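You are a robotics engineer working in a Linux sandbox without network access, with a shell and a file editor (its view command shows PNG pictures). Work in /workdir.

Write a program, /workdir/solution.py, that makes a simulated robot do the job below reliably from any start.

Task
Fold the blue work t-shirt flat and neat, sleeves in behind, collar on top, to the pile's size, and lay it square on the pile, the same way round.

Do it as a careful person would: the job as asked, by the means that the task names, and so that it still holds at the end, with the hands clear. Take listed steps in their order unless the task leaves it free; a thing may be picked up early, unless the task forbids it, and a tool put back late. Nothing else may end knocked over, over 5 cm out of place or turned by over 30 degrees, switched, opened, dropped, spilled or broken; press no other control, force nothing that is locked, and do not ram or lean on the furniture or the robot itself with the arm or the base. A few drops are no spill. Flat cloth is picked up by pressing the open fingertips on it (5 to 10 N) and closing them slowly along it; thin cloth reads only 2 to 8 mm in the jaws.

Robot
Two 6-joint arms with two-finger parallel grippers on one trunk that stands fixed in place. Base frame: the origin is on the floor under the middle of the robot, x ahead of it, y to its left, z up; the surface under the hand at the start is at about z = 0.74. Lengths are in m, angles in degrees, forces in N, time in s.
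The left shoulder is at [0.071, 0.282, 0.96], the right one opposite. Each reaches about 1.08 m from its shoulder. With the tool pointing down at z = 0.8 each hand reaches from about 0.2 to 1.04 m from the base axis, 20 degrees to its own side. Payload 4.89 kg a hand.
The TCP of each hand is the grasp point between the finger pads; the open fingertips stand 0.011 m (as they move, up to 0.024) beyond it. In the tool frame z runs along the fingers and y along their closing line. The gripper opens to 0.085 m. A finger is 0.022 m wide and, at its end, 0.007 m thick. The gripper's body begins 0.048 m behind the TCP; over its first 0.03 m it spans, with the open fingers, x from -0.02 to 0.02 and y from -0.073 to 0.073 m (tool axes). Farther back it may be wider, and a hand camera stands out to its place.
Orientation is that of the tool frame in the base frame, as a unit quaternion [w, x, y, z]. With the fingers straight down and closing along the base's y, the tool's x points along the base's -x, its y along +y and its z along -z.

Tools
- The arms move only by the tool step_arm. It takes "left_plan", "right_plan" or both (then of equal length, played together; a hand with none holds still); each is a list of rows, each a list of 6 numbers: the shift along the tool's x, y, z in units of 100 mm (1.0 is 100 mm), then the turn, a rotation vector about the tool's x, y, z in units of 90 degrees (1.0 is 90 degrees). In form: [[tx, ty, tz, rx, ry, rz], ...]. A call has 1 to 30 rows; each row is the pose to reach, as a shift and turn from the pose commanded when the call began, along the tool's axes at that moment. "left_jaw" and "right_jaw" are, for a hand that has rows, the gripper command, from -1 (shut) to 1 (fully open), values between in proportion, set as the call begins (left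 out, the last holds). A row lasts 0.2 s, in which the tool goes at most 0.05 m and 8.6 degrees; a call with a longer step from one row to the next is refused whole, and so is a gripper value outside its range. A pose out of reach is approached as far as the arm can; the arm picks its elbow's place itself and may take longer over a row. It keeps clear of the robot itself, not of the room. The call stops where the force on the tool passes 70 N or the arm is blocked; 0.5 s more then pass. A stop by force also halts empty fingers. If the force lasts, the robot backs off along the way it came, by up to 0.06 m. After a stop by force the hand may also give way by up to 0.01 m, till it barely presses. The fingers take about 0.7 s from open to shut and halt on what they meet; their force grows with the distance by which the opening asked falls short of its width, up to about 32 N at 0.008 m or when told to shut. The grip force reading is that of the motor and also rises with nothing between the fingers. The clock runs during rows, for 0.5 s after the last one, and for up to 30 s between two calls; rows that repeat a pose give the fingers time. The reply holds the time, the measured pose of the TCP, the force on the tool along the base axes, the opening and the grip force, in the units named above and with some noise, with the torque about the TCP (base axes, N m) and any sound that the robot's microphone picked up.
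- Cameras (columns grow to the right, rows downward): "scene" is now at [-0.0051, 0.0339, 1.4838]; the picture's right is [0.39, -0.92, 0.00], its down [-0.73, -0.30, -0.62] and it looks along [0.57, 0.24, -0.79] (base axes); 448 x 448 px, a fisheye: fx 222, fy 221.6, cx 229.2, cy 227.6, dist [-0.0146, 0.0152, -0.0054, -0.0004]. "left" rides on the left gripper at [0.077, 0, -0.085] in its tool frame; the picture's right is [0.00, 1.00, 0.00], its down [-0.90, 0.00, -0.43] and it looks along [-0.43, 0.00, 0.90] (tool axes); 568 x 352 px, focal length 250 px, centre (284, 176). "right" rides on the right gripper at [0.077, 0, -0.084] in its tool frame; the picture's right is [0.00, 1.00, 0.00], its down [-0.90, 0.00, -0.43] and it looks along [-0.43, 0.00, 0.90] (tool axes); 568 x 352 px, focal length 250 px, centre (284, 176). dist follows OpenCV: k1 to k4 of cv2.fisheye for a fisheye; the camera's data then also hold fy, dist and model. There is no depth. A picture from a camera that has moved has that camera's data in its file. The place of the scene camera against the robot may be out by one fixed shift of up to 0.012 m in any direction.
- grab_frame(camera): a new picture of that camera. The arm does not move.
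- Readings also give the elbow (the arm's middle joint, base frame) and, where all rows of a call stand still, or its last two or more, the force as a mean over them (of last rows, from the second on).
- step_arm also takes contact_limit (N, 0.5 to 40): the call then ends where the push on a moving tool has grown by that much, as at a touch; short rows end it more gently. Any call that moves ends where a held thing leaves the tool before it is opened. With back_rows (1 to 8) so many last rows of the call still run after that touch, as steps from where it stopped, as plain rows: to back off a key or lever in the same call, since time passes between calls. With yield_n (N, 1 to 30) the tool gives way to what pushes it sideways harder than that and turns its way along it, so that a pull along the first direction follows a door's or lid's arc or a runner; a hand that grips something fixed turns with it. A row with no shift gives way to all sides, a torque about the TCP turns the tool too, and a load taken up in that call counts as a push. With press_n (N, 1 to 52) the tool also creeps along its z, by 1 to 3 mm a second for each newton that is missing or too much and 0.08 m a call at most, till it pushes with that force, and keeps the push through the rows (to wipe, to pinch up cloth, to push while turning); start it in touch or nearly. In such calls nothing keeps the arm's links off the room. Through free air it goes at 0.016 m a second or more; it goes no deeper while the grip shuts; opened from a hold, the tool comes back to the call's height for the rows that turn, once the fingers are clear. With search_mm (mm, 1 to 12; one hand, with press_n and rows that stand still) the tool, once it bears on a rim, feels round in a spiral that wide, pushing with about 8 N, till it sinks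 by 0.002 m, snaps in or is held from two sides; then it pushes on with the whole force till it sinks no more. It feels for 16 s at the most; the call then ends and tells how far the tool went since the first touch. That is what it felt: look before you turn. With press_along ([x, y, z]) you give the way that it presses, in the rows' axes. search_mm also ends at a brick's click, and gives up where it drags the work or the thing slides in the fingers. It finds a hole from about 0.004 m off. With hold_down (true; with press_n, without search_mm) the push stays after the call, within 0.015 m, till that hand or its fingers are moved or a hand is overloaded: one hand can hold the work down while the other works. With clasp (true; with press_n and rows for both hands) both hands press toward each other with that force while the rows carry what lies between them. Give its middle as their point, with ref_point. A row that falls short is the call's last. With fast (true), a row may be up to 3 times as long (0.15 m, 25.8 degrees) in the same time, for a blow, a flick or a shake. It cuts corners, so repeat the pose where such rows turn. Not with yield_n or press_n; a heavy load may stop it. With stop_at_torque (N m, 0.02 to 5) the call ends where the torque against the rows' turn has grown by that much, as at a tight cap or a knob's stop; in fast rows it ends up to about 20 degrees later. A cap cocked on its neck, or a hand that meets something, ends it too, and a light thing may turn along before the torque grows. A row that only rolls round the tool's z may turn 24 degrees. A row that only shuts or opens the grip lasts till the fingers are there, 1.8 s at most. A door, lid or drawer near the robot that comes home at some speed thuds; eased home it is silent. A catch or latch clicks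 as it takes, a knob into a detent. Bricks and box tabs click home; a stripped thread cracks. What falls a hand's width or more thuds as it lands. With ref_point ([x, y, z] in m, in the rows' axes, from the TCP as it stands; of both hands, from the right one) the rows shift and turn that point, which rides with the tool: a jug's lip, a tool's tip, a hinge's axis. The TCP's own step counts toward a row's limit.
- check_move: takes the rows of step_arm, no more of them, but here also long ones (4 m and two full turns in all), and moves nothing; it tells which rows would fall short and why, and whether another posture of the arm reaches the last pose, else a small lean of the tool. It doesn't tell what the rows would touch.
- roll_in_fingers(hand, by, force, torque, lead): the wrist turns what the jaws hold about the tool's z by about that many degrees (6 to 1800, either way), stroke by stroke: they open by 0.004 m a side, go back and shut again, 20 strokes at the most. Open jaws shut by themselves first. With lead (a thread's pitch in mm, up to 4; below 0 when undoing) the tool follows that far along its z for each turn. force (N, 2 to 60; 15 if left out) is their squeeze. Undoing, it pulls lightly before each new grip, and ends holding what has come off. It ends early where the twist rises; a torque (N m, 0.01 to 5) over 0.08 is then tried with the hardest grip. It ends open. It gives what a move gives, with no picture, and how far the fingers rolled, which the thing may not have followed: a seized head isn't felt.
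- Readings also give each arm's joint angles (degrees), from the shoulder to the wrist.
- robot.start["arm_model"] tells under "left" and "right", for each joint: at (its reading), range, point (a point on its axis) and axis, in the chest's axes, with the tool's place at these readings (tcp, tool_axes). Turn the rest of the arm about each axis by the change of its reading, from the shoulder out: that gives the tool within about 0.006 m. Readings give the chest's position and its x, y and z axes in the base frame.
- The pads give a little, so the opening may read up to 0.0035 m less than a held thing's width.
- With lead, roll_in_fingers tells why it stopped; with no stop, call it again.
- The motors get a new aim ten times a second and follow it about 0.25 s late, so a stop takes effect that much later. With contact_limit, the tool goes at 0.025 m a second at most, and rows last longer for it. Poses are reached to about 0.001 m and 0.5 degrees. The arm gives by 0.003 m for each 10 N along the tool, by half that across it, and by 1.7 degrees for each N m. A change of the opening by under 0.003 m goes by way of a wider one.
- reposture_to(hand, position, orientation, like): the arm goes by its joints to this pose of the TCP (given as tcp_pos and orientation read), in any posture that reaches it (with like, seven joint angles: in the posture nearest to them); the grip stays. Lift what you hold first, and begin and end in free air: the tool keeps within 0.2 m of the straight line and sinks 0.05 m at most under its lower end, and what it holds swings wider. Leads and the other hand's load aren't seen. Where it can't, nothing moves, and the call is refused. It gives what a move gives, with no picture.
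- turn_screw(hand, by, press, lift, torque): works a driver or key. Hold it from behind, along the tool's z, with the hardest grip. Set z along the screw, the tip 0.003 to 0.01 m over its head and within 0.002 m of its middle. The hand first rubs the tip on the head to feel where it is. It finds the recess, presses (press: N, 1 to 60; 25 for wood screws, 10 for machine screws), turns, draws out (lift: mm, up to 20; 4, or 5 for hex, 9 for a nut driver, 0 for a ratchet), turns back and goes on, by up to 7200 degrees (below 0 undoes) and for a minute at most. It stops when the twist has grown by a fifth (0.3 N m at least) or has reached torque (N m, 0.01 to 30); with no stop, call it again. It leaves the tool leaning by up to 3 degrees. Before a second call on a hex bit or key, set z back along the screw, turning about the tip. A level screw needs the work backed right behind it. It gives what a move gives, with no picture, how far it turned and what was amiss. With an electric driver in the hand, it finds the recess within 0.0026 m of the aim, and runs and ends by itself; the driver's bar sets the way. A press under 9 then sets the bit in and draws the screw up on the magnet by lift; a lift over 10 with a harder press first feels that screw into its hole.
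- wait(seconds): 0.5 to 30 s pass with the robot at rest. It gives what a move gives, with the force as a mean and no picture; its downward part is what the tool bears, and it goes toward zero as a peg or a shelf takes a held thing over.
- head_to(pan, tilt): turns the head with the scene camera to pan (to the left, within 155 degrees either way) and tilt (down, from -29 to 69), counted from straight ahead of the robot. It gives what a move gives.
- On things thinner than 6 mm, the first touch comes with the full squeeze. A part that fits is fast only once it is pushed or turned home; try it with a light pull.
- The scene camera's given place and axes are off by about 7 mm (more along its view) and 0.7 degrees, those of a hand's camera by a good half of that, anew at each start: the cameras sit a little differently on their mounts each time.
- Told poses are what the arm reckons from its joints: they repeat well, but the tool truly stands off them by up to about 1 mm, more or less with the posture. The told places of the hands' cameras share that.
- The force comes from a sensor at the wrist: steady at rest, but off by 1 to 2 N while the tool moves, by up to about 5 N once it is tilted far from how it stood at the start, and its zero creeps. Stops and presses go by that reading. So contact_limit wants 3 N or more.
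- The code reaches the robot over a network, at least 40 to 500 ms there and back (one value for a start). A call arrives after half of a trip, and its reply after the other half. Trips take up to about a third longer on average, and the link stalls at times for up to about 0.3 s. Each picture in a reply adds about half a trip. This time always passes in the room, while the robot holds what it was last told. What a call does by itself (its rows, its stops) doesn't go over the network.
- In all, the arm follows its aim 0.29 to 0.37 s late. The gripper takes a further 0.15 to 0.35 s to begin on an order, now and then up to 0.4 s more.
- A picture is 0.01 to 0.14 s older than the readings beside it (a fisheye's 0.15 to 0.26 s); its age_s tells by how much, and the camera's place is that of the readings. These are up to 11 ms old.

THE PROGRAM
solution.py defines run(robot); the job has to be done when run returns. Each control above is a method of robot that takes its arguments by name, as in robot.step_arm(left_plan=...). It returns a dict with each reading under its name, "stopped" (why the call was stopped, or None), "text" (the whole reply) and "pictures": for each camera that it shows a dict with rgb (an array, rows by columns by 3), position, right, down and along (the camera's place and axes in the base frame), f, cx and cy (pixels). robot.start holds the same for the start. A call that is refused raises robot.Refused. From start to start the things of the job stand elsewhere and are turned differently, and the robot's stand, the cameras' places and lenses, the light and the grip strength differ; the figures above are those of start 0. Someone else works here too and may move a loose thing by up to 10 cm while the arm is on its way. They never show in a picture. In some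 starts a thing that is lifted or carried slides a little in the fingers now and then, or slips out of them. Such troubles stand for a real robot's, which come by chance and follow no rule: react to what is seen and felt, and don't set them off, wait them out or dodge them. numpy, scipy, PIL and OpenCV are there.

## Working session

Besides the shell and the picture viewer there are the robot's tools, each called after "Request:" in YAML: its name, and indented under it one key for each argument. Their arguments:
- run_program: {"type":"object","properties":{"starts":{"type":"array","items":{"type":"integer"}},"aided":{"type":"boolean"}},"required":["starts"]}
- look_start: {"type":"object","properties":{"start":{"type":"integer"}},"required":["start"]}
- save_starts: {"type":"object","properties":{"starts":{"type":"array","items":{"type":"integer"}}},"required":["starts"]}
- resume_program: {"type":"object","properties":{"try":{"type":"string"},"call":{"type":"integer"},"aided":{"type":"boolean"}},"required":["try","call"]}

Start 0 reads:
time: 0.0
left_tcp_pos: [0.6494, 0.3324, 1.0779]
left_orientation: [0.0, 0.0, 1.0, 0.0]
left_ft_force: [0.0, 0.0, 0.0]
left_wrist_torque: [0.0, 0.0, 0.0]
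left_width: 0.0852
left_grip_force: 0.1
left_joint angles: [-4.6, 12.5, 0.0, 85.5, 98.1, 90.0, -4.5]
left_elbow: [0.153, 0.42, 1.3749]
right_tcp_pos: [0.6894, -0.3117, 1.0337]
right_orientation: [0.0, 0.0, 1.0, 0.0]
right_ft_force: [0.0, 0.0, 0.0]
right_wrist_torque: [0.0, 0.0, 0.0]
right_width: 0.0852
right_grip_force: 0.0
right_joint angles: [-2.3, 19.5, 0.0, 83.0, 102.6, 90.0, -2.3]
right_elbow: [0.202, -0.419, 1.3612]
chest position: [-0.0002, -0.0, 0.9599]
chest axes: [[1.0, -0.0002, 0.0], [0.0002, 1.0, 0.0], [0.0, 0.0, 1.0]]
head pan, tilt: [22.7, 51.8]
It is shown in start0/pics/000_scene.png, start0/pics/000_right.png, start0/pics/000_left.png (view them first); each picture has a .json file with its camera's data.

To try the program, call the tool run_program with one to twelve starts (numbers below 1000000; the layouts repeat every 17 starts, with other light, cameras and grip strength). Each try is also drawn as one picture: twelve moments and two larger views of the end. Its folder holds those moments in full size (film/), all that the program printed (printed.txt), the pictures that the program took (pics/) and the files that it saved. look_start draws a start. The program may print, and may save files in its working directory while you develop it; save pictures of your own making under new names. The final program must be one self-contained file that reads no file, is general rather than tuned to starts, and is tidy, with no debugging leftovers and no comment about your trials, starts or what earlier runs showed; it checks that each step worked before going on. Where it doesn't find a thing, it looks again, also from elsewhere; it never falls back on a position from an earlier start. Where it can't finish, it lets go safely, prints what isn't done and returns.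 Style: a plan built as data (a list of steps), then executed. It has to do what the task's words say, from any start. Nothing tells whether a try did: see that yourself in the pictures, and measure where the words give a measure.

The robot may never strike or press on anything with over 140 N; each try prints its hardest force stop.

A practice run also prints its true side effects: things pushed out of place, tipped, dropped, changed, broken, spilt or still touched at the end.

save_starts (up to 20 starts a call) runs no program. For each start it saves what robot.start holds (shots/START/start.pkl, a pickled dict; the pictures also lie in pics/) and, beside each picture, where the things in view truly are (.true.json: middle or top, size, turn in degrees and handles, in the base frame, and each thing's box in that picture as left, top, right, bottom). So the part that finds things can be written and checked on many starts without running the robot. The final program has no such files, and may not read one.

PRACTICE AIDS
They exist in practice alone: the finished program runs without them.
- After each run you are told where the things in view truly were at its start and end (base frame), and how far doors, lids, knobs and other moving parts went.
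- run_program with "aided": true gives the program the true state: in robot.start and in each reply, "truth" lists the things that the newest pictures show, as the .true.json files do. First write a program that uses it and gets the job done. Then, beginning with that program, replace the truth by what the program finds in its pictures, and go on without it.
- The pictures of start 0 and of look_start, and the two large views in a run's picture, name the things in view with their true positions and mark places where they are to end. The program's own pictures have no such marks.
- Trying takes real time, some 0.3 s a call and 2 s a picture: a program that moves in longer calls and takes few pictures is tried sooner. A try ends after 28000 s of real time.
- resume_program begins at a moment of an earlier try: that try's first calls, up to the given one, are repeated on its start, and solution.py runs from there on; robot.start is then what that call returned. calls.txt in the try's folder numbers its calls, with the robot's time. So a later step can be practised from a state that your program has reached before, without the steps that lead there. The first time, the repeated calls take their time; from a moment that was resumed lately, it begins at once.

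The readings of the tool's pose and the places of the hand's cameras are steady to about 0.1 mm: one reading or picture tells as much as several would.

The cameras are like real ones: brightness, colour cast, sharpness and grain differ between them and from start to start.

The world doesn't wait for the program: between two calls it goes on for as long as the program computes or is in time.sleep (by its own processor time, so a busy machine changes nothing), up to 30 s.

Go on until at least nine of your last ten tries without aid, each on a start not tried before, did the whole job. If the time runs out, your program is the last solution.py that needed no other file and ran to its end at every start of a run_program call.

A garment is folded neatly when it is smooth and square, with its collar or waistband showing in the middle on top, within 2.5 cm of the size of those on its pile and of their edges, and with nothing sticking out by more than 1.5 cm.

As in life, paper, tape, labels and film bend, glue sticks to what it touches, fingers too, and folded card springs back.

```bash
cd /workdir; ls -laR . | head -50; cat start0/pics/*.json; nproc; free -g; python3 -c "import cv2, scipy, numpy; print(cv2.__version__, scipy.__version__, numpy.__version__)"; pip list 2>/dev/null
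```

```text
.:
total 16
drwxr-xr-x  4 agent agent 4096 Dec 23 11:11 .
drwxr-xr-x 22 root  root  4096 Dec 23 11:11 ..
drwxr-xr-x  2 agent agent 4096 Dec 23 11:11 pics
drwxr-xr-x  3 agent agent 4096 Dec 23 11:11 start0

./pics:
total 8
drwxr-xr-x 2 agent agent 4096 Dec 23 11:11 .
drwxr-xr-x 4 agent agent 4096 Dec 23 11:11 ..

./start0:
total 12
drwxr-xr-x 3 agent agent 4096 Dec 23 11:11 .
drwxr-xr-x 4 agent agent 4096 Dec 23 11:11 ..
drwxr-xr-x 2 agent agent 4096 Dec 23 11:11 pics

./start0/pics:
total 764
drwxr-xr-x 2 agent agent   4096 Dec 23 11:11 .
drwxr-xr-x 3 agent agent   4096 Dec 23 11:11 ..
-rw-r--r-- 1 agent agent    197 Jan  1  1970 000_left.json
-rw-r--r-- 1 agent agent 285769 Jan  1  1970 000_left.png
-rw-r--r-- 1 agent agent    198 Jan  1  1970 000_right.json
-rw-r--r-- 1 agent agent 206555 Jan  1  1970 000_right.png
-rw-r--r-- 1 agent agent    277 Jan  1  1970 000_scene.json
-rw-r--r-- 1 agent agent 264888 Jan  1  1970 000_scene.png
{"position": [0.5733, 0.3327, 1.1624], "right": [0.0023, 1.0, -0.0004], "down": [0.9023, -0.0019, 0.4311], "along": [0.4311, -0.0013, -0.9023], "f": 249.6, "cx": 284.0, "cy": 176.0, "age_s": 0.017}{"position": [0.6124, -0.3116, 1.1172], "right": [0.0031, 1.0, -0.0004], "down": [0.9022, -0.0026, 0.4314], "along": [0.4314, -0.0017, -0.9022], "f": 249.6, "cx": 284.0, "cy": 176.0, "age_s": 0.025}{"position": [-0.0051, 0.0339, 1.4838], "right": [0.3863, -0.9224, 0.0], "down": [-0.7252, -0.3038, -0.6179], "along": [0.5699, 0.2387, -0.7863], "f": 222.0, "cx": 229.2, "cy": 227.6, "fy": 221.6, "dist": [-0.0146, 0.0152, -0.0054, -0.0004], "model": "fisheye", "age_s": 0.225}2
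               total        used        free      shared  buff/cache   available
Mem:               3           0           3           0           0           3
Swap:              0           0           0
4.12.0 1.16.1 2.3.5
```

View /workdir/start0/pics/000_scene.png

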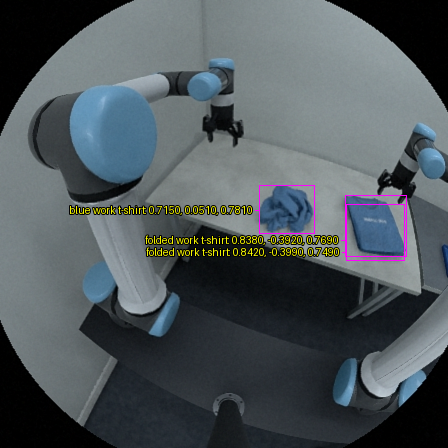

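View /workdir/start0/pics/000_right.png

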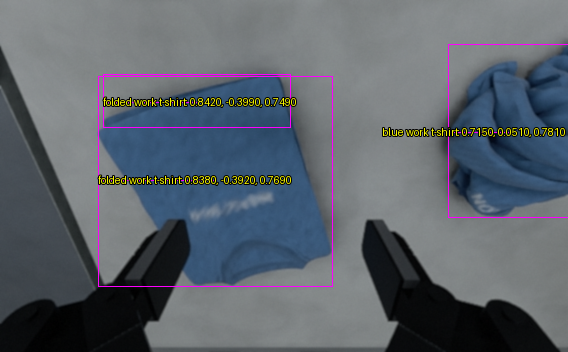

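View /workdir/start0/pics/000_left.png

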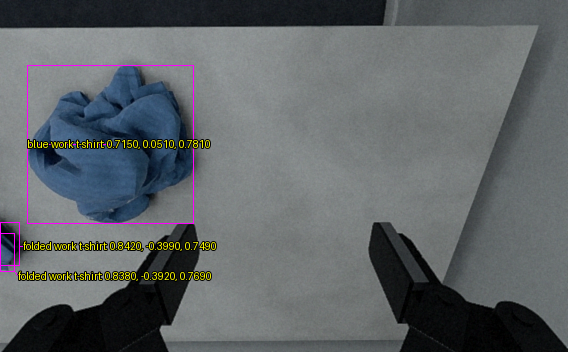

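Request:
save_starts:
  starts: [0,1,2,3,4,5,6,7,8,9,10,11,12,13,14,15,16]

```text
shots/0: start.pkl, pics/000_scene.true.json, pics/000_right.true.json, pics/000_left.true.json
shots/1: start.pkl, pics/000_scene.true.json, pics/000_right.true.json, pics/000_left.true.json
shots/2: start.pkl, pics/000_scene.true.json, pics/000_right.true.json, pics/000_left.true.json
shots/3: start.pkl, pics/000_scene.true.json, pics/000_right.true.json, pics/000_left.true.json
shots/4: start.pkl, pics/000_scene.true.json, pics/000_right.true.json, pics/000_left.true.json
shots/5: start.pkl, pics/000_scene.true.json, pics/000_right.true.json, pics/000_left.true.json
shots/6: start.pkl, pics/000_scene.true.json, pics/000_right.true.json, pics/000_left.true.json
shots/7: start.pkl, pics/000_scene.true.json, pics/000_right.true.json, pics/000_left.true.json
shots/8: start.pkl, pics/000_scene.true.json, pics/000_right.true.json, pics/000_left.true.json
shots/9: start.pkl, pics/000_scene.true.json, pics/000_right.true.json, pics/000_left.true.json
shots/10: start.pkl, pics/000_scene.true.json, pics/000_right.true.json, pics/000_left.true.json
shots/11: start.pkl, pics/000_scene.true.json, pics/000_right.true.json, pics/000_left.true.json
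shots/12: start.pkl, pics/000_scene.true.json, pics/000_right.true.json, pics/000_left.true.json
shots/13: start.pkl, pics/000_scene.true.json, pics/000_right.true.json, pics/000_left.true.json
shots/14: start.pkl, pics/000_scene.true.json, pics/000_right.true.json, pics/000_left.true.json
shots/15: start.pkl, pics/000_scene.true.json, pics/000_right.true.json, pics/000_left.true.json
shots/16: start.pkl, pics/000_scene.true.json, pics/000_right.true.json, pics/000_left.true.json
```

Request:
look_start:
  start: 1

```text
time: 0.0
left_tcp_pos: [0.5746, 0.1956, 1.0391]
left_orientation: [0.0, 0.0, 1.0, 0.0]
left_ft_force: [0.0, 0.0, 0.0]
left_wrist_torque: [0.0, 0.0, 0.0]
left_width: 0.0852
left_grip_force: 0.1
left_joint angles: [9.7, 8.9, 0.0, 95.7, 104.6, 90.0, 9.8]
left_elbow: [0.124, 0.4019, 1.3799]
right_tcp_pos: [0.6643, -0.3957, 1.0411]
right_orientation: [0.0, 0.0, 1.0, -0.001]
right_ft_force: [0.0, 0.0, 0.0]
right_wrist_torque: [0.0, 0.0, 0.0]
right_width: 0.0852
right_grip_force: 0.1
right_joint angles: [-10.5, 14.7, 0.0, 88.3, 103.0, 90.1, -10.4]
right_elbow: [0.167, -0.4328, 1.3711]
chest position: [0.0, -0.0001, 0.9598]
chest axes: [[1.0, -0.0002, 0.0], [0.0002, 1.0, 0.0], [0.0, 0.0, 1.0]]
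head pan, tilt: [-10.0, 47.9]
pictures: runs/002_start1/pics/000_scene.png, runs/002_start1/pics/000_right.png, runs/002_start1/pics/000_left.png
```

```bash
cd /workdir; cat shots/0/pics/*.true.json; echo; python3 -c "
import pickle
d=pickle.load(open('shots/0/start.pkl','rb'))
for k,v in d.items():
    if k=='pictures':
        for c,p in v.items(): print(c,{a:(b.shape if hasattr(b,'shape') else b) for a,b in p.items()})
    else: print(repr(k),':',v)
"
for i in $(seq 0 16); do echo $i; cat shots/$i/pics/000_scene.true.json; echo; done
python3 -c "
from PIL import Image
import numpy as np
for g in range(3):
    W=Image.new('RGB',(448+568*2,6*360))
    for j in range(6):
        i=g*6+j
        if i>16: break
        W.paste(Image.open(f'shots/{i}/pics/000_scene.png').crop((0,20,448,380)),(0,j*360))
        W.paste(Image.open(f'shots/{i}/pics/000_right.png'),(448,j*360))
        W.paste(Image.open(f'shots/{i}/pics/000_left.png'),(448+568,j*360))
    W.save(f'/tmp/ov{g}.png')
"
```

```text
{"time_s": 0.0, "things": [{"name": "blue work t-shirt", "centre": [0.715, 0.051, 0.781], "corners": [[0.855, 0.036, 0.742], [0.732, 0.17, 0.747], [0.581, 0.106, 0.752], [0.69, -0.06, 0.769]], "top_z": 0.881, "own_corners": [[0.584, 0.108, 0.742], [0.717, 0.069, 0.741], [0.622, -0.017, 0.743], [0.654, 0.136, 0.741]], "lies_open": 0.13, "neck": [0.853, 0.029, 0.749], "box": [27, 65, 193, 223]}, {"name": "folded work t-shirt", "centre": [0.838, -0.392, 0.769], "size": [0.286, 0.372, 0.02], "yaw": -73.0, "tilt": 0, "foot_top_z": [0.76, 0.779], "box": [0, 233, 14, 271]}, {"name": "folded work t-shirt", "centre": [0.842, -0.399, 0.749], "size": [0.286, 0.372, 0.02], "yaw": -76.0, "tilt": 0, "foot_top_z": [0.736, 0.762], "box": [0, 222, 19, 265]}]}{"time_s": 0.0, "things": [{"name": "blue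 work t-shirt", "centre": [0.715, 0.051, 0.781], "corners": [[0.855, 0.036, 0.742], [0.732, 0.17, 0.747], [0.581, 0.106, 0.752], [0.69, -0.06, 0.769]], "top_z": 0.881, "own_corners": [[0.584, 0.108, 0.742], [0.717, 0.069, 0.741], [0.622, -0.017, 0.743], [0.654, 0.136, 0.741]], "lies_open": 0.13, "neck": [0.853, 0.029, 0.749], "box": [448, 44, 568, 217]}, {"name": "folded work t-shirt", "centre": [0.838, -0.392, 0.769], "size": [0.286, 0.372, 0.02], "yaw": -73.0, "tilt": 0, "foot_top_z": [0.76, 0.779], "box": [98, 76, 332, 286]}, {"name": "folded work t-shirt", "centre": [0.842, -0.399, 0.749], "size": [0.286, 0.372, 0.02], "yaw": -76.0, "tilt": 0, "foot_top_z": [0.736, 0.762], "box": [103, 74, 290, 127]}]}{"time_s": 0.0, "things": [{"name": "blue work t-shirt", "centre": [0.715, 0.051, 0.781], "corners": [[0.855, 0.036, 0.742], [0.732, 0.17, 0.747], [0.581, 0.106, 0.752], [0.69, -0.06, 0.769]], "top_z": 0.881, "own_corners": [[0.584, 0.108, 0.742], [0.717, 0.069, 0.741], [0.622, -0.017, 0.743], [0.654, 0.136, 0.741]], "lies_open": 0.13, "neck": [0.853, 0.029, 0.749], "box": [259, 185, 314, 233]}, {"name": "folded work t-shirt", "centre": [0.838, -0.392, 0.769], "size": [0.286, 0.372, 0.02], "yaw": -73.0, "tilt": 0, "foot_top_z": [0.76, 0.779], "box": [345, 195, 406, 256]}, {"name": "folded work t-shirt", "centre": [0.842, -0.399, 0.749], "size": [0.286, 0.372, 0.02], "yaw": -76.0, "tilt": 0, "foot_top_z": [0.736, 0.762], "box": [346, 204, 404, 260]}]}
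'stopped' : None
'text' : time: 0.0
left_tcp_pos: [0.6494, 0.3324, 1.0779]
left_orientation: [0.0, 0.0, 1.0, 0.0]
left_ft_force: [0.0, 0.0, 0.0]
left_wrist_torque: [0.0, 0.0, 0.0]
left_width: 0.0852
left_grip_force: 0.1
left_joint angles: [-4.6, 12.5, 0.0, 85.5, 98.1, 90.0, -4.5]
left_elbow: [0.153, 0.42, 1.3749]
right_tcp_pos: [0.6894, -0.3117, 1.0337]
right_orientation: [0.0, 0.0, 1.0, 0.0]
right_ft_force: [0.0, 0.0, 0.0]
right_wrist_torque: [0.0, 0.0, 0.0]
right_width: 0.0852
right_grip_force: 0.0
right_joint angles: [-2.3, 19.5, 0.0, 83.0, 102.6, 90.0, -2.3]
right_elbow: [0.202, -0.419, 1.3612]
chest position: [-0.0002, -0.0, 0.9599]
chest axes: [[1.0, -0.0002, 0.0], [0.0002, 1.0, 0.0], [0.0, 0.0, 1.0]]
head pan, tilt: [22.7, 51.8]
'time' : 0.0
'left_tcp_pos' : [0.6494, 0.3324, 1.0779]
'left_orientation' : [0.0, 0.0, 1.0, 0.0]
'left_ft_force' : [0.0, 0.0, 0.0]
'left_wrist_torque' : [0.0, 0.0, 0.0]
'left_width' : 0.0852
'left_grip_force' : 0.1
'left_joint angles' : [-4.6, 12.5, 0.0, 85.5, 98.1, 90.0, -4.5]
'left_elbow' : [0.153, 0.42, 1.3749]
'right_tcp_pos' : [0.6894, -0.3117, 1.0337]
'right_orientation' : [0.0, 0.0, 1.0, 0.0]
'right_ft_force' : [0.0, 0.0, 0.0]
'right_wrist_torque' : [0.0, 0.0, 0.0]
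'right_width' : 0.0852
'right_grip_force' : 0.0
'right_joint angles' : [-2.3, 19.5, 0.0, 83.0, 102.6, 90.0, -2.3]
'right_elbow' : [0.202, -0.419, 1.3612]
'chest position' : [-0.0002, -0.0, 0.9599]
'chest axes' : [[1.0, -0.0002, 0.0], [0.0002, 1.0, 0.0], [0.0, 0.0, 1.0]]
'head pan, tilt' : [22.7, 51.8]
scene {'position': (3,), 'right': (3,), 'down': (3,), 'along': (3,), 'f': 222.0, 'cx': 229.2, 'cy': 227.6, 'fy': 221.6, 'dist': (4,), 'model': 'fisheye', 'age_s': 0.225, 'rgb': (448, 448, 3)}
right {'position': (3,), 'right': (3,), 'down': (3,), 'along': (3,), 'f': 249.6, 'cx': 284.0, 'cy': 176.0, 'age_s': 0.025, 'rgb': (352, 568, 3)}
left {'position': (3,), 'right': (3,), 'down': (3,), 'along': (3,), 'f': 249.6, 'cx': 284.0, 'cy': 176.0, 'age_s': 0.017, 'rgb': (352, 568, 3)}
'arm_model' : {'left': {'at': [-4.57, 12.55, 0.0, 85.52, 98.08, 89.98, -4.55], 'range': [[-170.0, 170.0], [-95.0, 112.0], [0.0, 0.0], [2.0, 164.0], [-66.0, 273.0], [-170.0, 170.0], [-175.0, 175.0]], 'point': [[0.06, 0.42, 0.0], [0.071, 0.2824, 0.0], [0.071, 0.2824, 0.0], [0.1526, 0.4204, 0.4148], [0.5395, 0.4513, 0.3598], [0.5496, 0.3247, 0.3598], [0.6493, 0.3326, 0.2598]], 'axis': [[0.0, 0.0, -1.0], [-0.0796, 0.9968, 0.0], [0.0, 0.0, 0.0], [-0.0796, 0.9968, 0.0], [0.0796, -0.9968, 0.0], [0.9968, 0.0796, 0.0001], [-0.0002, 0.0003, 1.0]], 'slides': [False, False, False, False, False, False, False], 'tcp': [0.6493, 0.3326, 0.1178], 'tool_axes': [[-1.0, -0.0003, -0.0002], [-0.0003, 1.0, -0.0003], [0.0002, -0.0003, -1.0]]}, 'right': {'at': [-2.33, 19.49, 0.0, 83.03, 102.55, 90.02, -2.3], 'range': [[-170.0, 170.0], [-95.0, 112.0], [0.0, 0.0], [2.0, 164.0], [-66.0, 273.0], [-170.0, 170.0], [-175.0, 175.0]], 'point': [[0.06, -0.42, 0.0], [0.0656, -0.2821, 0.0], [0.0656, -0.2821, 0.0], [0.202, -0.4188, 0.4006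], [0.5843, -0.4343, 0.3156], [0.5895, -0.3074, 0.3156], [0.6894, -0.3115, 0.2157]], 'axis': [[0.0, 0.0, 1.0], [0.0407, 0.9992, 0.0], [0.0, 0.0, 0.0], [0.0407, 0.9992, 0.0], [-0.0407, -0.9992, 0.0], [-0.9992, 0.0407, -0.0005], [0.0005, -0.0003, -1.0]], 'slides': [False, False, False, False, False, False, False], 'tcp': [0.6895, -0.3116, 0.0737], 'tool_axes': [[-1.0, 0.0006, -0.0005], [0.0006, 1.0, -0.0003], [0.0005, -0.0003, -1.0]]}}
0
{"time_s": 0.0, "things": [{"name": "blue work t-shirt", "centre": [0.715, 0.051, 0.781], "corners": [[0.855, 0.036, 0.742], [0.732, 0.17, 0.747], [0.581, 0.106, 0.752], [0.69, -0.06, 0.769]], "top_z": 0.881, "own_corners": [[0.584, 0.108, 0.742], [0.717, 0.069, 0.741], [0.622, -0.017, 0.743], [0.654, 0.136, 0.741]], "lies_open": 0.13, "neck": [0.853, 0.029, 0.749], "box": [259, 185, 314, 233]}, {"name": "folded work t-shirt", "centre": [0.838, -0.392, 0.769], "size": [0.286, 0.372, 0.02], "yaw": -73.0, "tilt": 0, "foot_top_z": [0.76, 0.779], "box": [345, 195, 406, 256]}, {"name": "folded work t-shirt", "centre": [0.842, -0.399, 0.749], "size": [0.286, 0.372, 0.02], "yaw": -76.0, "tilt": 0, "foot_top_z": [0.736, 0.762], "box": [346, 204, 404, 260]}]}
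1
{"time_s": 0.0, "things": [{"name": "blue work t-shirt", "centre": [0.686, -0.116, 0.781], "corners": [[0.816, -0.169, 0.742], [0.747, -0.013, 0.751], [0.572, -0.026, 0.752], [0.631, -0.216, 0.769]], "top_z": 0.881, "own_corners": [[0.576, -0.026, 0.742], [0.693, -0.1, 0.741], [0.578, -0.156, 0.743], [0.651, -0.018, 0.741]], "lies_open": 0.13, "neck": [0.813, -0.176, 0.749], "box": [197, 199, 250, 247]}, {"name": "folded work t-shirt", "centre": [0.765, -0.476, 0.769], "size": [0.286, 0.372, 0.02], "yaw": -91.0, "tilt": 0, "foot_top_z": [0.76, 0.779], "box": [260, 180, 329, 230]}, {"name": "folded work t-shirt", "centre": [0.771, -0.486, 0.749], "size": [0.286, 0.372, 0.02], "yaw": -94.0, "tilt": 0, "foot_top_z": [0.736, 0.762], "box": [267, 207, 328, 233]}]}
2
{"time_s": 0.0, "things": [{"name": "blue work t-shirt", "centre": [0.408, -0.195, 0.781], "corners": [[0.546, -0.222, 0.742], [0.435, -0.078, 0.747], [0.279, -0.128, 0.752], [0.373, -0.303, 0.769]], "top_z": 0.881, "own_corners": [[0.283, -0.127, 0.742], [0.411, -0.177, 0.741], [0.309, -0.254, 0.743], [0.354, -0.105, 0.741]], "lies_open": 0.13, "neck": [0.544, -0.229, 0.749], "box": [212, 204, 275, 273]}, {"name": "folded work t-shirt", "centre": [0.487, -0.538, 0.769], "size": [0.286, 0.372, 0.02], "yaw": -84.0, "tilt": 0, "foot_top_z": [0.76, 0.779], "box": [270, 170, 356, 243]}, {"name": "folded work t-shirt", "centre": [0.492, -0.54, 0.749], "size": [0.286, 0.372, 0.02], "yaw": -87.0, "tilt": 0, "foot_top_z": [0.736, 0.762], "box": [275, 196, 356, 246]}]}
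3
{"time_s": 0.0, "things": [{"name": "blue work t-shirt", "centre": [0.706, -0.01, 0.781], "corners": [[0.845, 0.008, 0.742], [0.708, 0.11, 0.751], [0.562, 0.012, 0.752], [0.708, -0.124, 0.769]], "top_z": 0.881, "own_corners": [[0.566, 0.014, 0.742], [0.704, 0.008, 0.741], [0.632, -0.098, 0.743], [0.627, 0.059, 0.741]], "lies_open": 0.13, "neck": [0.846, 0.001, 0.749], "box": [233, 199, 285, 248]}, {"name": "folded work t-shirt", "centre": [0.745, -0.392, 0.769], "size": [0.286, 0.372, 0.02], "yaw": -100.0, "tilt": 0, "foot_top_z": [0.76, 0.779], "box": [309, 199, 365, 261]}, {"name": "folded work t-shirt", "centre": [0.748, -0.4, 0.749], "size": [0.286, 0.372, 0.02], "yaw": -103.0, "tilt": 0, "foot_top_z": [0.736, 0.762], "box": [306, 236, 364, 266]}]}
4
{"time_s": 0.0, "things": [{"name": "blue work t-shirt", "centre": [0.799, 0.089, 0.781], "corners": [[0.93, 0.139, 0.742], [0.76, 0.202, 0.747], [0.654, 0.077, 0.752], [0.827, -0.021, 0.769]], "top_z": 0.881, "own_corners": [[0.657, 0.08, 0.742], [0.792, 0.106, 0.741], [0.747, -0.014, 0.743], [0.706, 0.137, 0.741]], "lies_open": 0.13, "neck": [0.932, 0.132, 0.749], "box": [176, 131, 226, 179]}, {"name": "folded work t-shirt", "centre": [0.869, -0.297, 0.769], "size": [0.286, 0.372, 0.02], "yaw": -71.0, "tilt": 0, "foot_top_z": [0.76, 0.779], "box": [242, 120, 321, 172]}, {"name": "folded work t-shirt", "centre": [0.873, -0.306, 0.749], "size": [0.286, 0.372, 0.02], "yaw": -74.0, "tilt": 0, "foot_top_z": [0.736, 0.762], "box": [248, 139, 320, 176]}]}
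5
{"time_s": 0.0, "things": [{"name": "blue work t-shirt", "centre": [0.415, -0.04, 0.781], "corners": [[0.554, -0.023, 0.742], [0.405, 0.079, 0.747], [0.271, -0.016, 0.752], [0.416, -0.154, 0.769]], "top_z": 0.881, "own_corners": [[0.275, -0.014, 0.742], [0.413, -0.022, 0.741], [0.34, -0.127, 0.743], [0.336, 0.029, 0.741]], "lies_open": 0.13, "neck": [0.555, -0.03, 0.749], "box": [185, 179, 246, 248]}, {"name": "folded work t-shirt", "centre": [0.527, -0.293, 0.769], "size": [0.286, 0.372, 0.02], "yaw": -77.0, "tilt": 0, "foot_top_z": [0.76, 0.779], "box": [228, 147, 319, 221]}, {"name": "folded work t-shirt", "centre": [0.531, -0.294, 0.749], "size": [0.286, 0.372, 0.02], "yaw": -80.0, "tilt": 0, "foot_top_z": [0.736, 0.762], "box": [243, 193, 319, 224]}]}
6
{"time_s": 0.0, "things": [{"name": "blue work t-shirt", "centre": [0.527, 0.036, 0.781], "corners": [[0.666, 0.018, 0.742], [0.559, 0.152, 0.751], [0.394, 0.094, 0.752], [0.5, -0.074, 0.769]], "top_z": 0.881, "own_corners": [[0.398, 0.096, 0.742], [0.53, 0.054, 0.741], [0.433, -0.03, 0.743], [0.468, 0.123, 0.741]], "lies_open": 0.13, "neck": [0.665, 0.011, 0.749], "box": [135, 198, 191, 263]}, {"name": "folded work t-shirt", "centre": [0.514, -0.379, 0.769], "size": [0.286, 0.372, 0.02], "yaw": -104.0, "tilt": 0, "foot_top_z": [0.76, 0.779], "box": [223, 171, 301, 238]}, {"name": "folded work t-shirt", "centre": [0.515, -0.382, 0.749], "size": [0.286, 0.372, 0.02], "yaw": -107.0, "tilt": 0, "foot_top_z": [0.736, 0.762], "box": [230, 183, 300, 241]}]}
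7
{"time_s": 0.0, "things": [{"name": "blue work t-shirt", "centre": [0.741, 0.06, 0.781], "corners": [[0.882, 0.053, 0.742], [0.752, 0.179, 0.747], [0.604, 0.108, 0.752], [0.723, -0.052, 0.769]], "top_z": 0.881, "own_corners": [[0.608, 0.11, 0.742], [0.742, 0.078, 0.741], [0.652, -0.013, 0.743], [0.676, 0.142, 0.741]], "lies_open": 0.13, "neck": [0.881, 0.046, 0.749], "box": [193, 165, 244, 212]}, {"name": "folded work t-shirt", "centre": [0.862, -0.406, 0.769], "size": [0.286, 0.372, 0.02], "yaw": -81.0, "tilt": 0, "foot_top_z": [0.76, 0.779], "box": [277, 154, 346, 201]}, {"name": "folded work t-shirt", "centre": [0.867, -0.404, 0.749], "size": [0.286, 0.372, 0.02], "yaw": -84.0, "tilt": 0, "foot_top_z": [0.736, 0.762], "box": [283, 170, 346, 204]}]}
8
{"time_s": 0.0, "things": [{"name": "blue work t-shirt", "centre": [0.824, 0.298, 0.781], "corners": [[0.958, 0.26, 0.749], [0.867, 0.41, 0.751], [0.697, 0.369, 0.752], [0.786, 0.191, 0.769]], "top_z": 0.881, "own_corners": [[0.701, 0.37, 0.742], [0.828, 0.316, 0.741], [0.723, 0.242, 0.743], [0.773, 0.39, 0.741]], "lies_open": 0.13, "neck": [0.958, 0.26, 0.749], "box": [221, 170, 270, 212]}, {"name": "folded work t-shirt", "centre": [0.856, -0.039, 0.769], "size": [0.286, 0.372, 0.02], "yaw": -97.0, "tilt": 0, "foot_top_z": [0.76, 0.779], "box": [277, 182, 344, 246]}, {"name": "folded work t-shirt", "centre": [0.86, -0.051, 0.749], "size": [0.286, 0.372, 0.02], "yaw": -99.0, "tilt": 0, "foot_top_z": [0.736, 0.762], "box": [277, 205, 345, 249]}]}
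9
{"time_s": 0.0, "things": [{"name": "blue work t-shirt", "centre": [0.748, 0.112, 0.781], "corners": [[0.883, 0.075, 0.749], [0.79, 0.224, 0.751], [0.62, 0.182, 0.752], [0.704, 0.007, 0.771]], "top_z": 0.881, "own_corners": [[0.624, 0.183, 0.742], [0.752, 0.13, 0.741], [0.648, 0.055, 0.743], [0.696, 0.204, 0.741]], "lies_open": 0.13, "neck": [0.883, 0.075, 0.749], "box": [205, 267, 259, 313]}, {"name": "folded work t-shirt", "centre": [0.836, -0.277, 0.769], "size": [0.286, 0.372, 0.02], "yaw": -74.0, "tilt": 0, "foot_top_z": [0.76, 0.779], "box": [277, 258, 355, 315]}, {"name": "folded work t-shirt", "centre": [0.84, -0.282, 0.749], "size": [0.286, 0.372, 0.02], "yaw": -77.0, "tilt": 0, "foot_top_z": [0.736, 0.762], "box": [283, 279, 353, 317]}]}
10
{"time_s": 0.0, "things": [{"name": "blue work t-shirt", "centre": [0.501, 0.043, 0.781], "corners": [[0.641, 0.035, 0.742], [0.513, 0.162, 0.747], [0.364, 0.092, 0.752], [0.482, -0.069, 0.769]], "top_z": 0.881, "own_corners": [[0.368, 0.093, 0.742], [0.503, 0.061, 0.741], [0.412, -0.029, 0.743], [0.436, 0.125, 0.741]], "lies_open": 0.13, "neck": [0.64, 0.028, 0.749], "box": [185, 207, 245, 268]}, {"name": "folded work t-shirt", "centre": [0.491, -0.289, 0.769], "size": [0.286, 0.372, 0.02], "yaw": -92.0, "tilt": 0, "foot_top_z": [0.76, 0.779], "box": [261, 204, 337, 278]}, {"name": "folded work t-shirt", "centre": [0.496, -0.3, 0.749], "size": [0.286, 0.372, 0.02], "yaw": -95.0, "tilt": 0, "foot_top_z": [0.736, 0.762], "box": [265, 250, 336, 282]}]}
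11
{"time_s": 0.0, "things": [{"name": "blue work t-shirt", "centre": [0.564, 0.065, 0.781], "corners": [[0.703, 0.045, 0.742], [0.586, 0.183, 0.747], [0.432, 0.126, 0.752], [0.535, -0.045, 0.769]], "top_z": 0.881, "own_corners": [[0.436, 0.127, 0.742], [0.567, 0.083, 0.741], [0.469, 0.001, 0.743], [0.506, 0.153, 0.741]], "lies_open": 0.13, "neck": [0.701, 0.038, 0.749], "box": [193, 212, 251, 269]}, {"name": "folded work t-shirt", "centre": [0.608, -0.291, 0.769], "size": [0.286, 0.372, 0.02], "yaw": -89.0, "tilt": 0, "foot_top_z": [0.76, 0.779], "box": [272, 205, 345, 271]}, {"name": "folded work t-shirt", "centre": [0.614, -0.299, 0.749], "size": [0.286, 0.372, 0.02], "yaw": -92.0, "tilt": 0, "foot_top_z": [0.736, 0.762], "box": [276, 244, 343, 276]}]}
12
{"time_s": 0.0, "things": [{"name": "blue work t-shirt", "centre": [0.707, -0.117, 0.781], "corners": [[0.846, -0.138, 0.742], [0.729, 0.001, 0.747], [0.575, -0.055, 0.752], [0.677, -0.227, 0.769]], "top_z": 0.881, "own_corners": [[0.579, -0.054, 0.742], [0.71, -0.099, 0.741], [0.611, -0.18, 0.743], [0.65, -0.029, 0.741]], "lies_open": 0.13, "neck": [0.844, -0.145, 0.749], "box": [137, 204, 187, 261]}, {"name": "folded work t-shirt", "centre": [0.709, -0.379, 0.769], "size": [0.286, 0.372, 0.02], "yaw": -87.0, "tilt": 0, "foot_top_z": [0.76, 0.779], "box": [174, 183, 259, 244]}, {"name": "folded work t-shirt", "centre": [0.714, -0.384, 0.749], "size": [0.286, 0.372, 0.02], "yaw": -89.0, "tilt": 0, "foot_top_z": [0.736, 0.762], "box": [189, 220, 260, 247]}]}
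13
{"time_s": 0.0, "things": [{"name": "blue work t-shirt", "centre": [0.714, -0.026, 0.781], "corners": [[0.85, 0.007, 0.742], [0.703, 0.093, 0.751], [0.568, -0.019, 0.752], [0.727, -0.139, 0.769]], "top_z": 0.881, "own_corners": [[0.571, -0.016, 0.742], [0.709, -0.008, 0.741], [0.648, -0.121, 0.743], [0.627, 0.034, 0.741]], "lies_open": 0.13, "neck": [0.851, -0.001, 0.749], "box": [210, 208, 262, 259]}, {"name": "folded work t-shirt", "centre": [0.777, -0.33, 0.769], "size": [0.286, 0.372, 0.02], "yaw": -80.0, "tilt": 0, "foot_top_z": [0.76, 0.779], "box": [263, 198, 337, 253]}, {"name": "folded work t-shirt", "centre": [0.782, -0.329, 0.749], "size": [0.286, 0.372, 0.02], "yaw": -82.0, "tilt": 0, "foot_top_z": [0.736, 0.762], "box": [269, 221, 336, 256]}]}
14
{"time_s": 0.0, "things": [{"name": "blue work t-shirt", "centre": [0.373, -0.162, 0.781], "corners": [[0.513, -0.164, 0.749], [0.385, -0.043, 0.751], [0.232, -0.126, 0.752], [0.364, -0.276, 0.769]], "top_z": 0.881, "own_corners": [[0.235, -0.125, 0.742], [0.372, -0.144, 0.741], [0.29, -0.242, 0.743], [0.3, -0.087, 0.741]], "lies_open": 0.13, "neck": [0.513, -0.164, 0.749], "box": [199, 204, 264, 276]}, {"name": "folded work t-shirt", "centre": [0.502, -0.54, 0.769], "size": [0.286, 0.372, 0.02], "yaw": -106.0, "tilt": 0, "foot_top_z": [0.76, 0.779], "box": [271, 163, 344, 224]}, {"name": "folded work t-shirt", "centre": [0.502, -0.542, 0.749], "size": [0.286, 0.372, 0.02], "yaw": -108.0, "tilt": 0, "foot_top_z": [0.736, 0.762], "box": [277, 197, 343, 228]}]}
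15
{"time_s": 0.0, "things": [{"name": "blue work t-shirt", "centre": [0.478, -0.057, 0.781], "corners": [[0.617, -0.044, 0.749], [0.478, 0.063, 0.751], [0.334, -0.036, 0.752], [0.481, -0.171, 0.769]], "top_z": 0.881, "own_corners": [[0.338, -0.034, 0.742], [0.476, -0.039, 0.741], [0.405, -0.145, 0.743], [0.398, 0.011, 0.741]], "lies_open": 0.13, "neck": [0.617, -0.044, 0.749], "box": [268, 277, 333, 344]}, {"name": "folded work t-shirt", "centre": [0.512, -0.346, 0.769], "size": [0.286, 0.372, 0.02], "yaw": -70.0, "tilt": 0, "foot_top_z": [0.76, 0.779], "box": [319, 274, 419, 371]}, {"name": "folded work t-shirt", "centre": [0.516, -0.355, 0.749], "size": [0.286, 0.372, 0.02], "yaw": -73.0, "tilt": 0, "foot_top_z": [0.736, 0.762], "box": [323, 293, 416, 374]}]}
16
{"time_s": 0.0, "things": [{"name": "blue work t-shirt", "centre": [0.668, 0.182, 0.781], "corners": [[0.807, 0.202, 0.749], [0.662, 0.302, 0.751], [0.523, 0.195, 0.752], [0.678, 0.069, 0.77]], "top_z": 0.881, "own_corners": [[0.527, 0.197, 0.742], [0.665, 0.2, 0.741], [0.6, 0.09, 0.743], [0.585, 0.245, 0.741]], "lies_open": 0.13, "neck": [0.807, 0.202, 0.749], "box": [201, 206, 254, 256]}, {"name": "folded work t-shirt", "centre": [0.845, -0.133, 0.769], "size": [0.286, 0.372, 0.02], "yaw": -85.0, "tilt": 0, "foot_top_z": [0.76, 0.779], "box": [270, 192, 329, 243]}, {"name": "folded work t-shirt", "centre": [0.85, -0.136, 0.749], "size": [0.286, 0.372, 0.02], "yaw": -88.0, "tilt": 0, "foot_top_z": [0.736, 0.762], "box": [270, 204, 328, 248]}]}
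```

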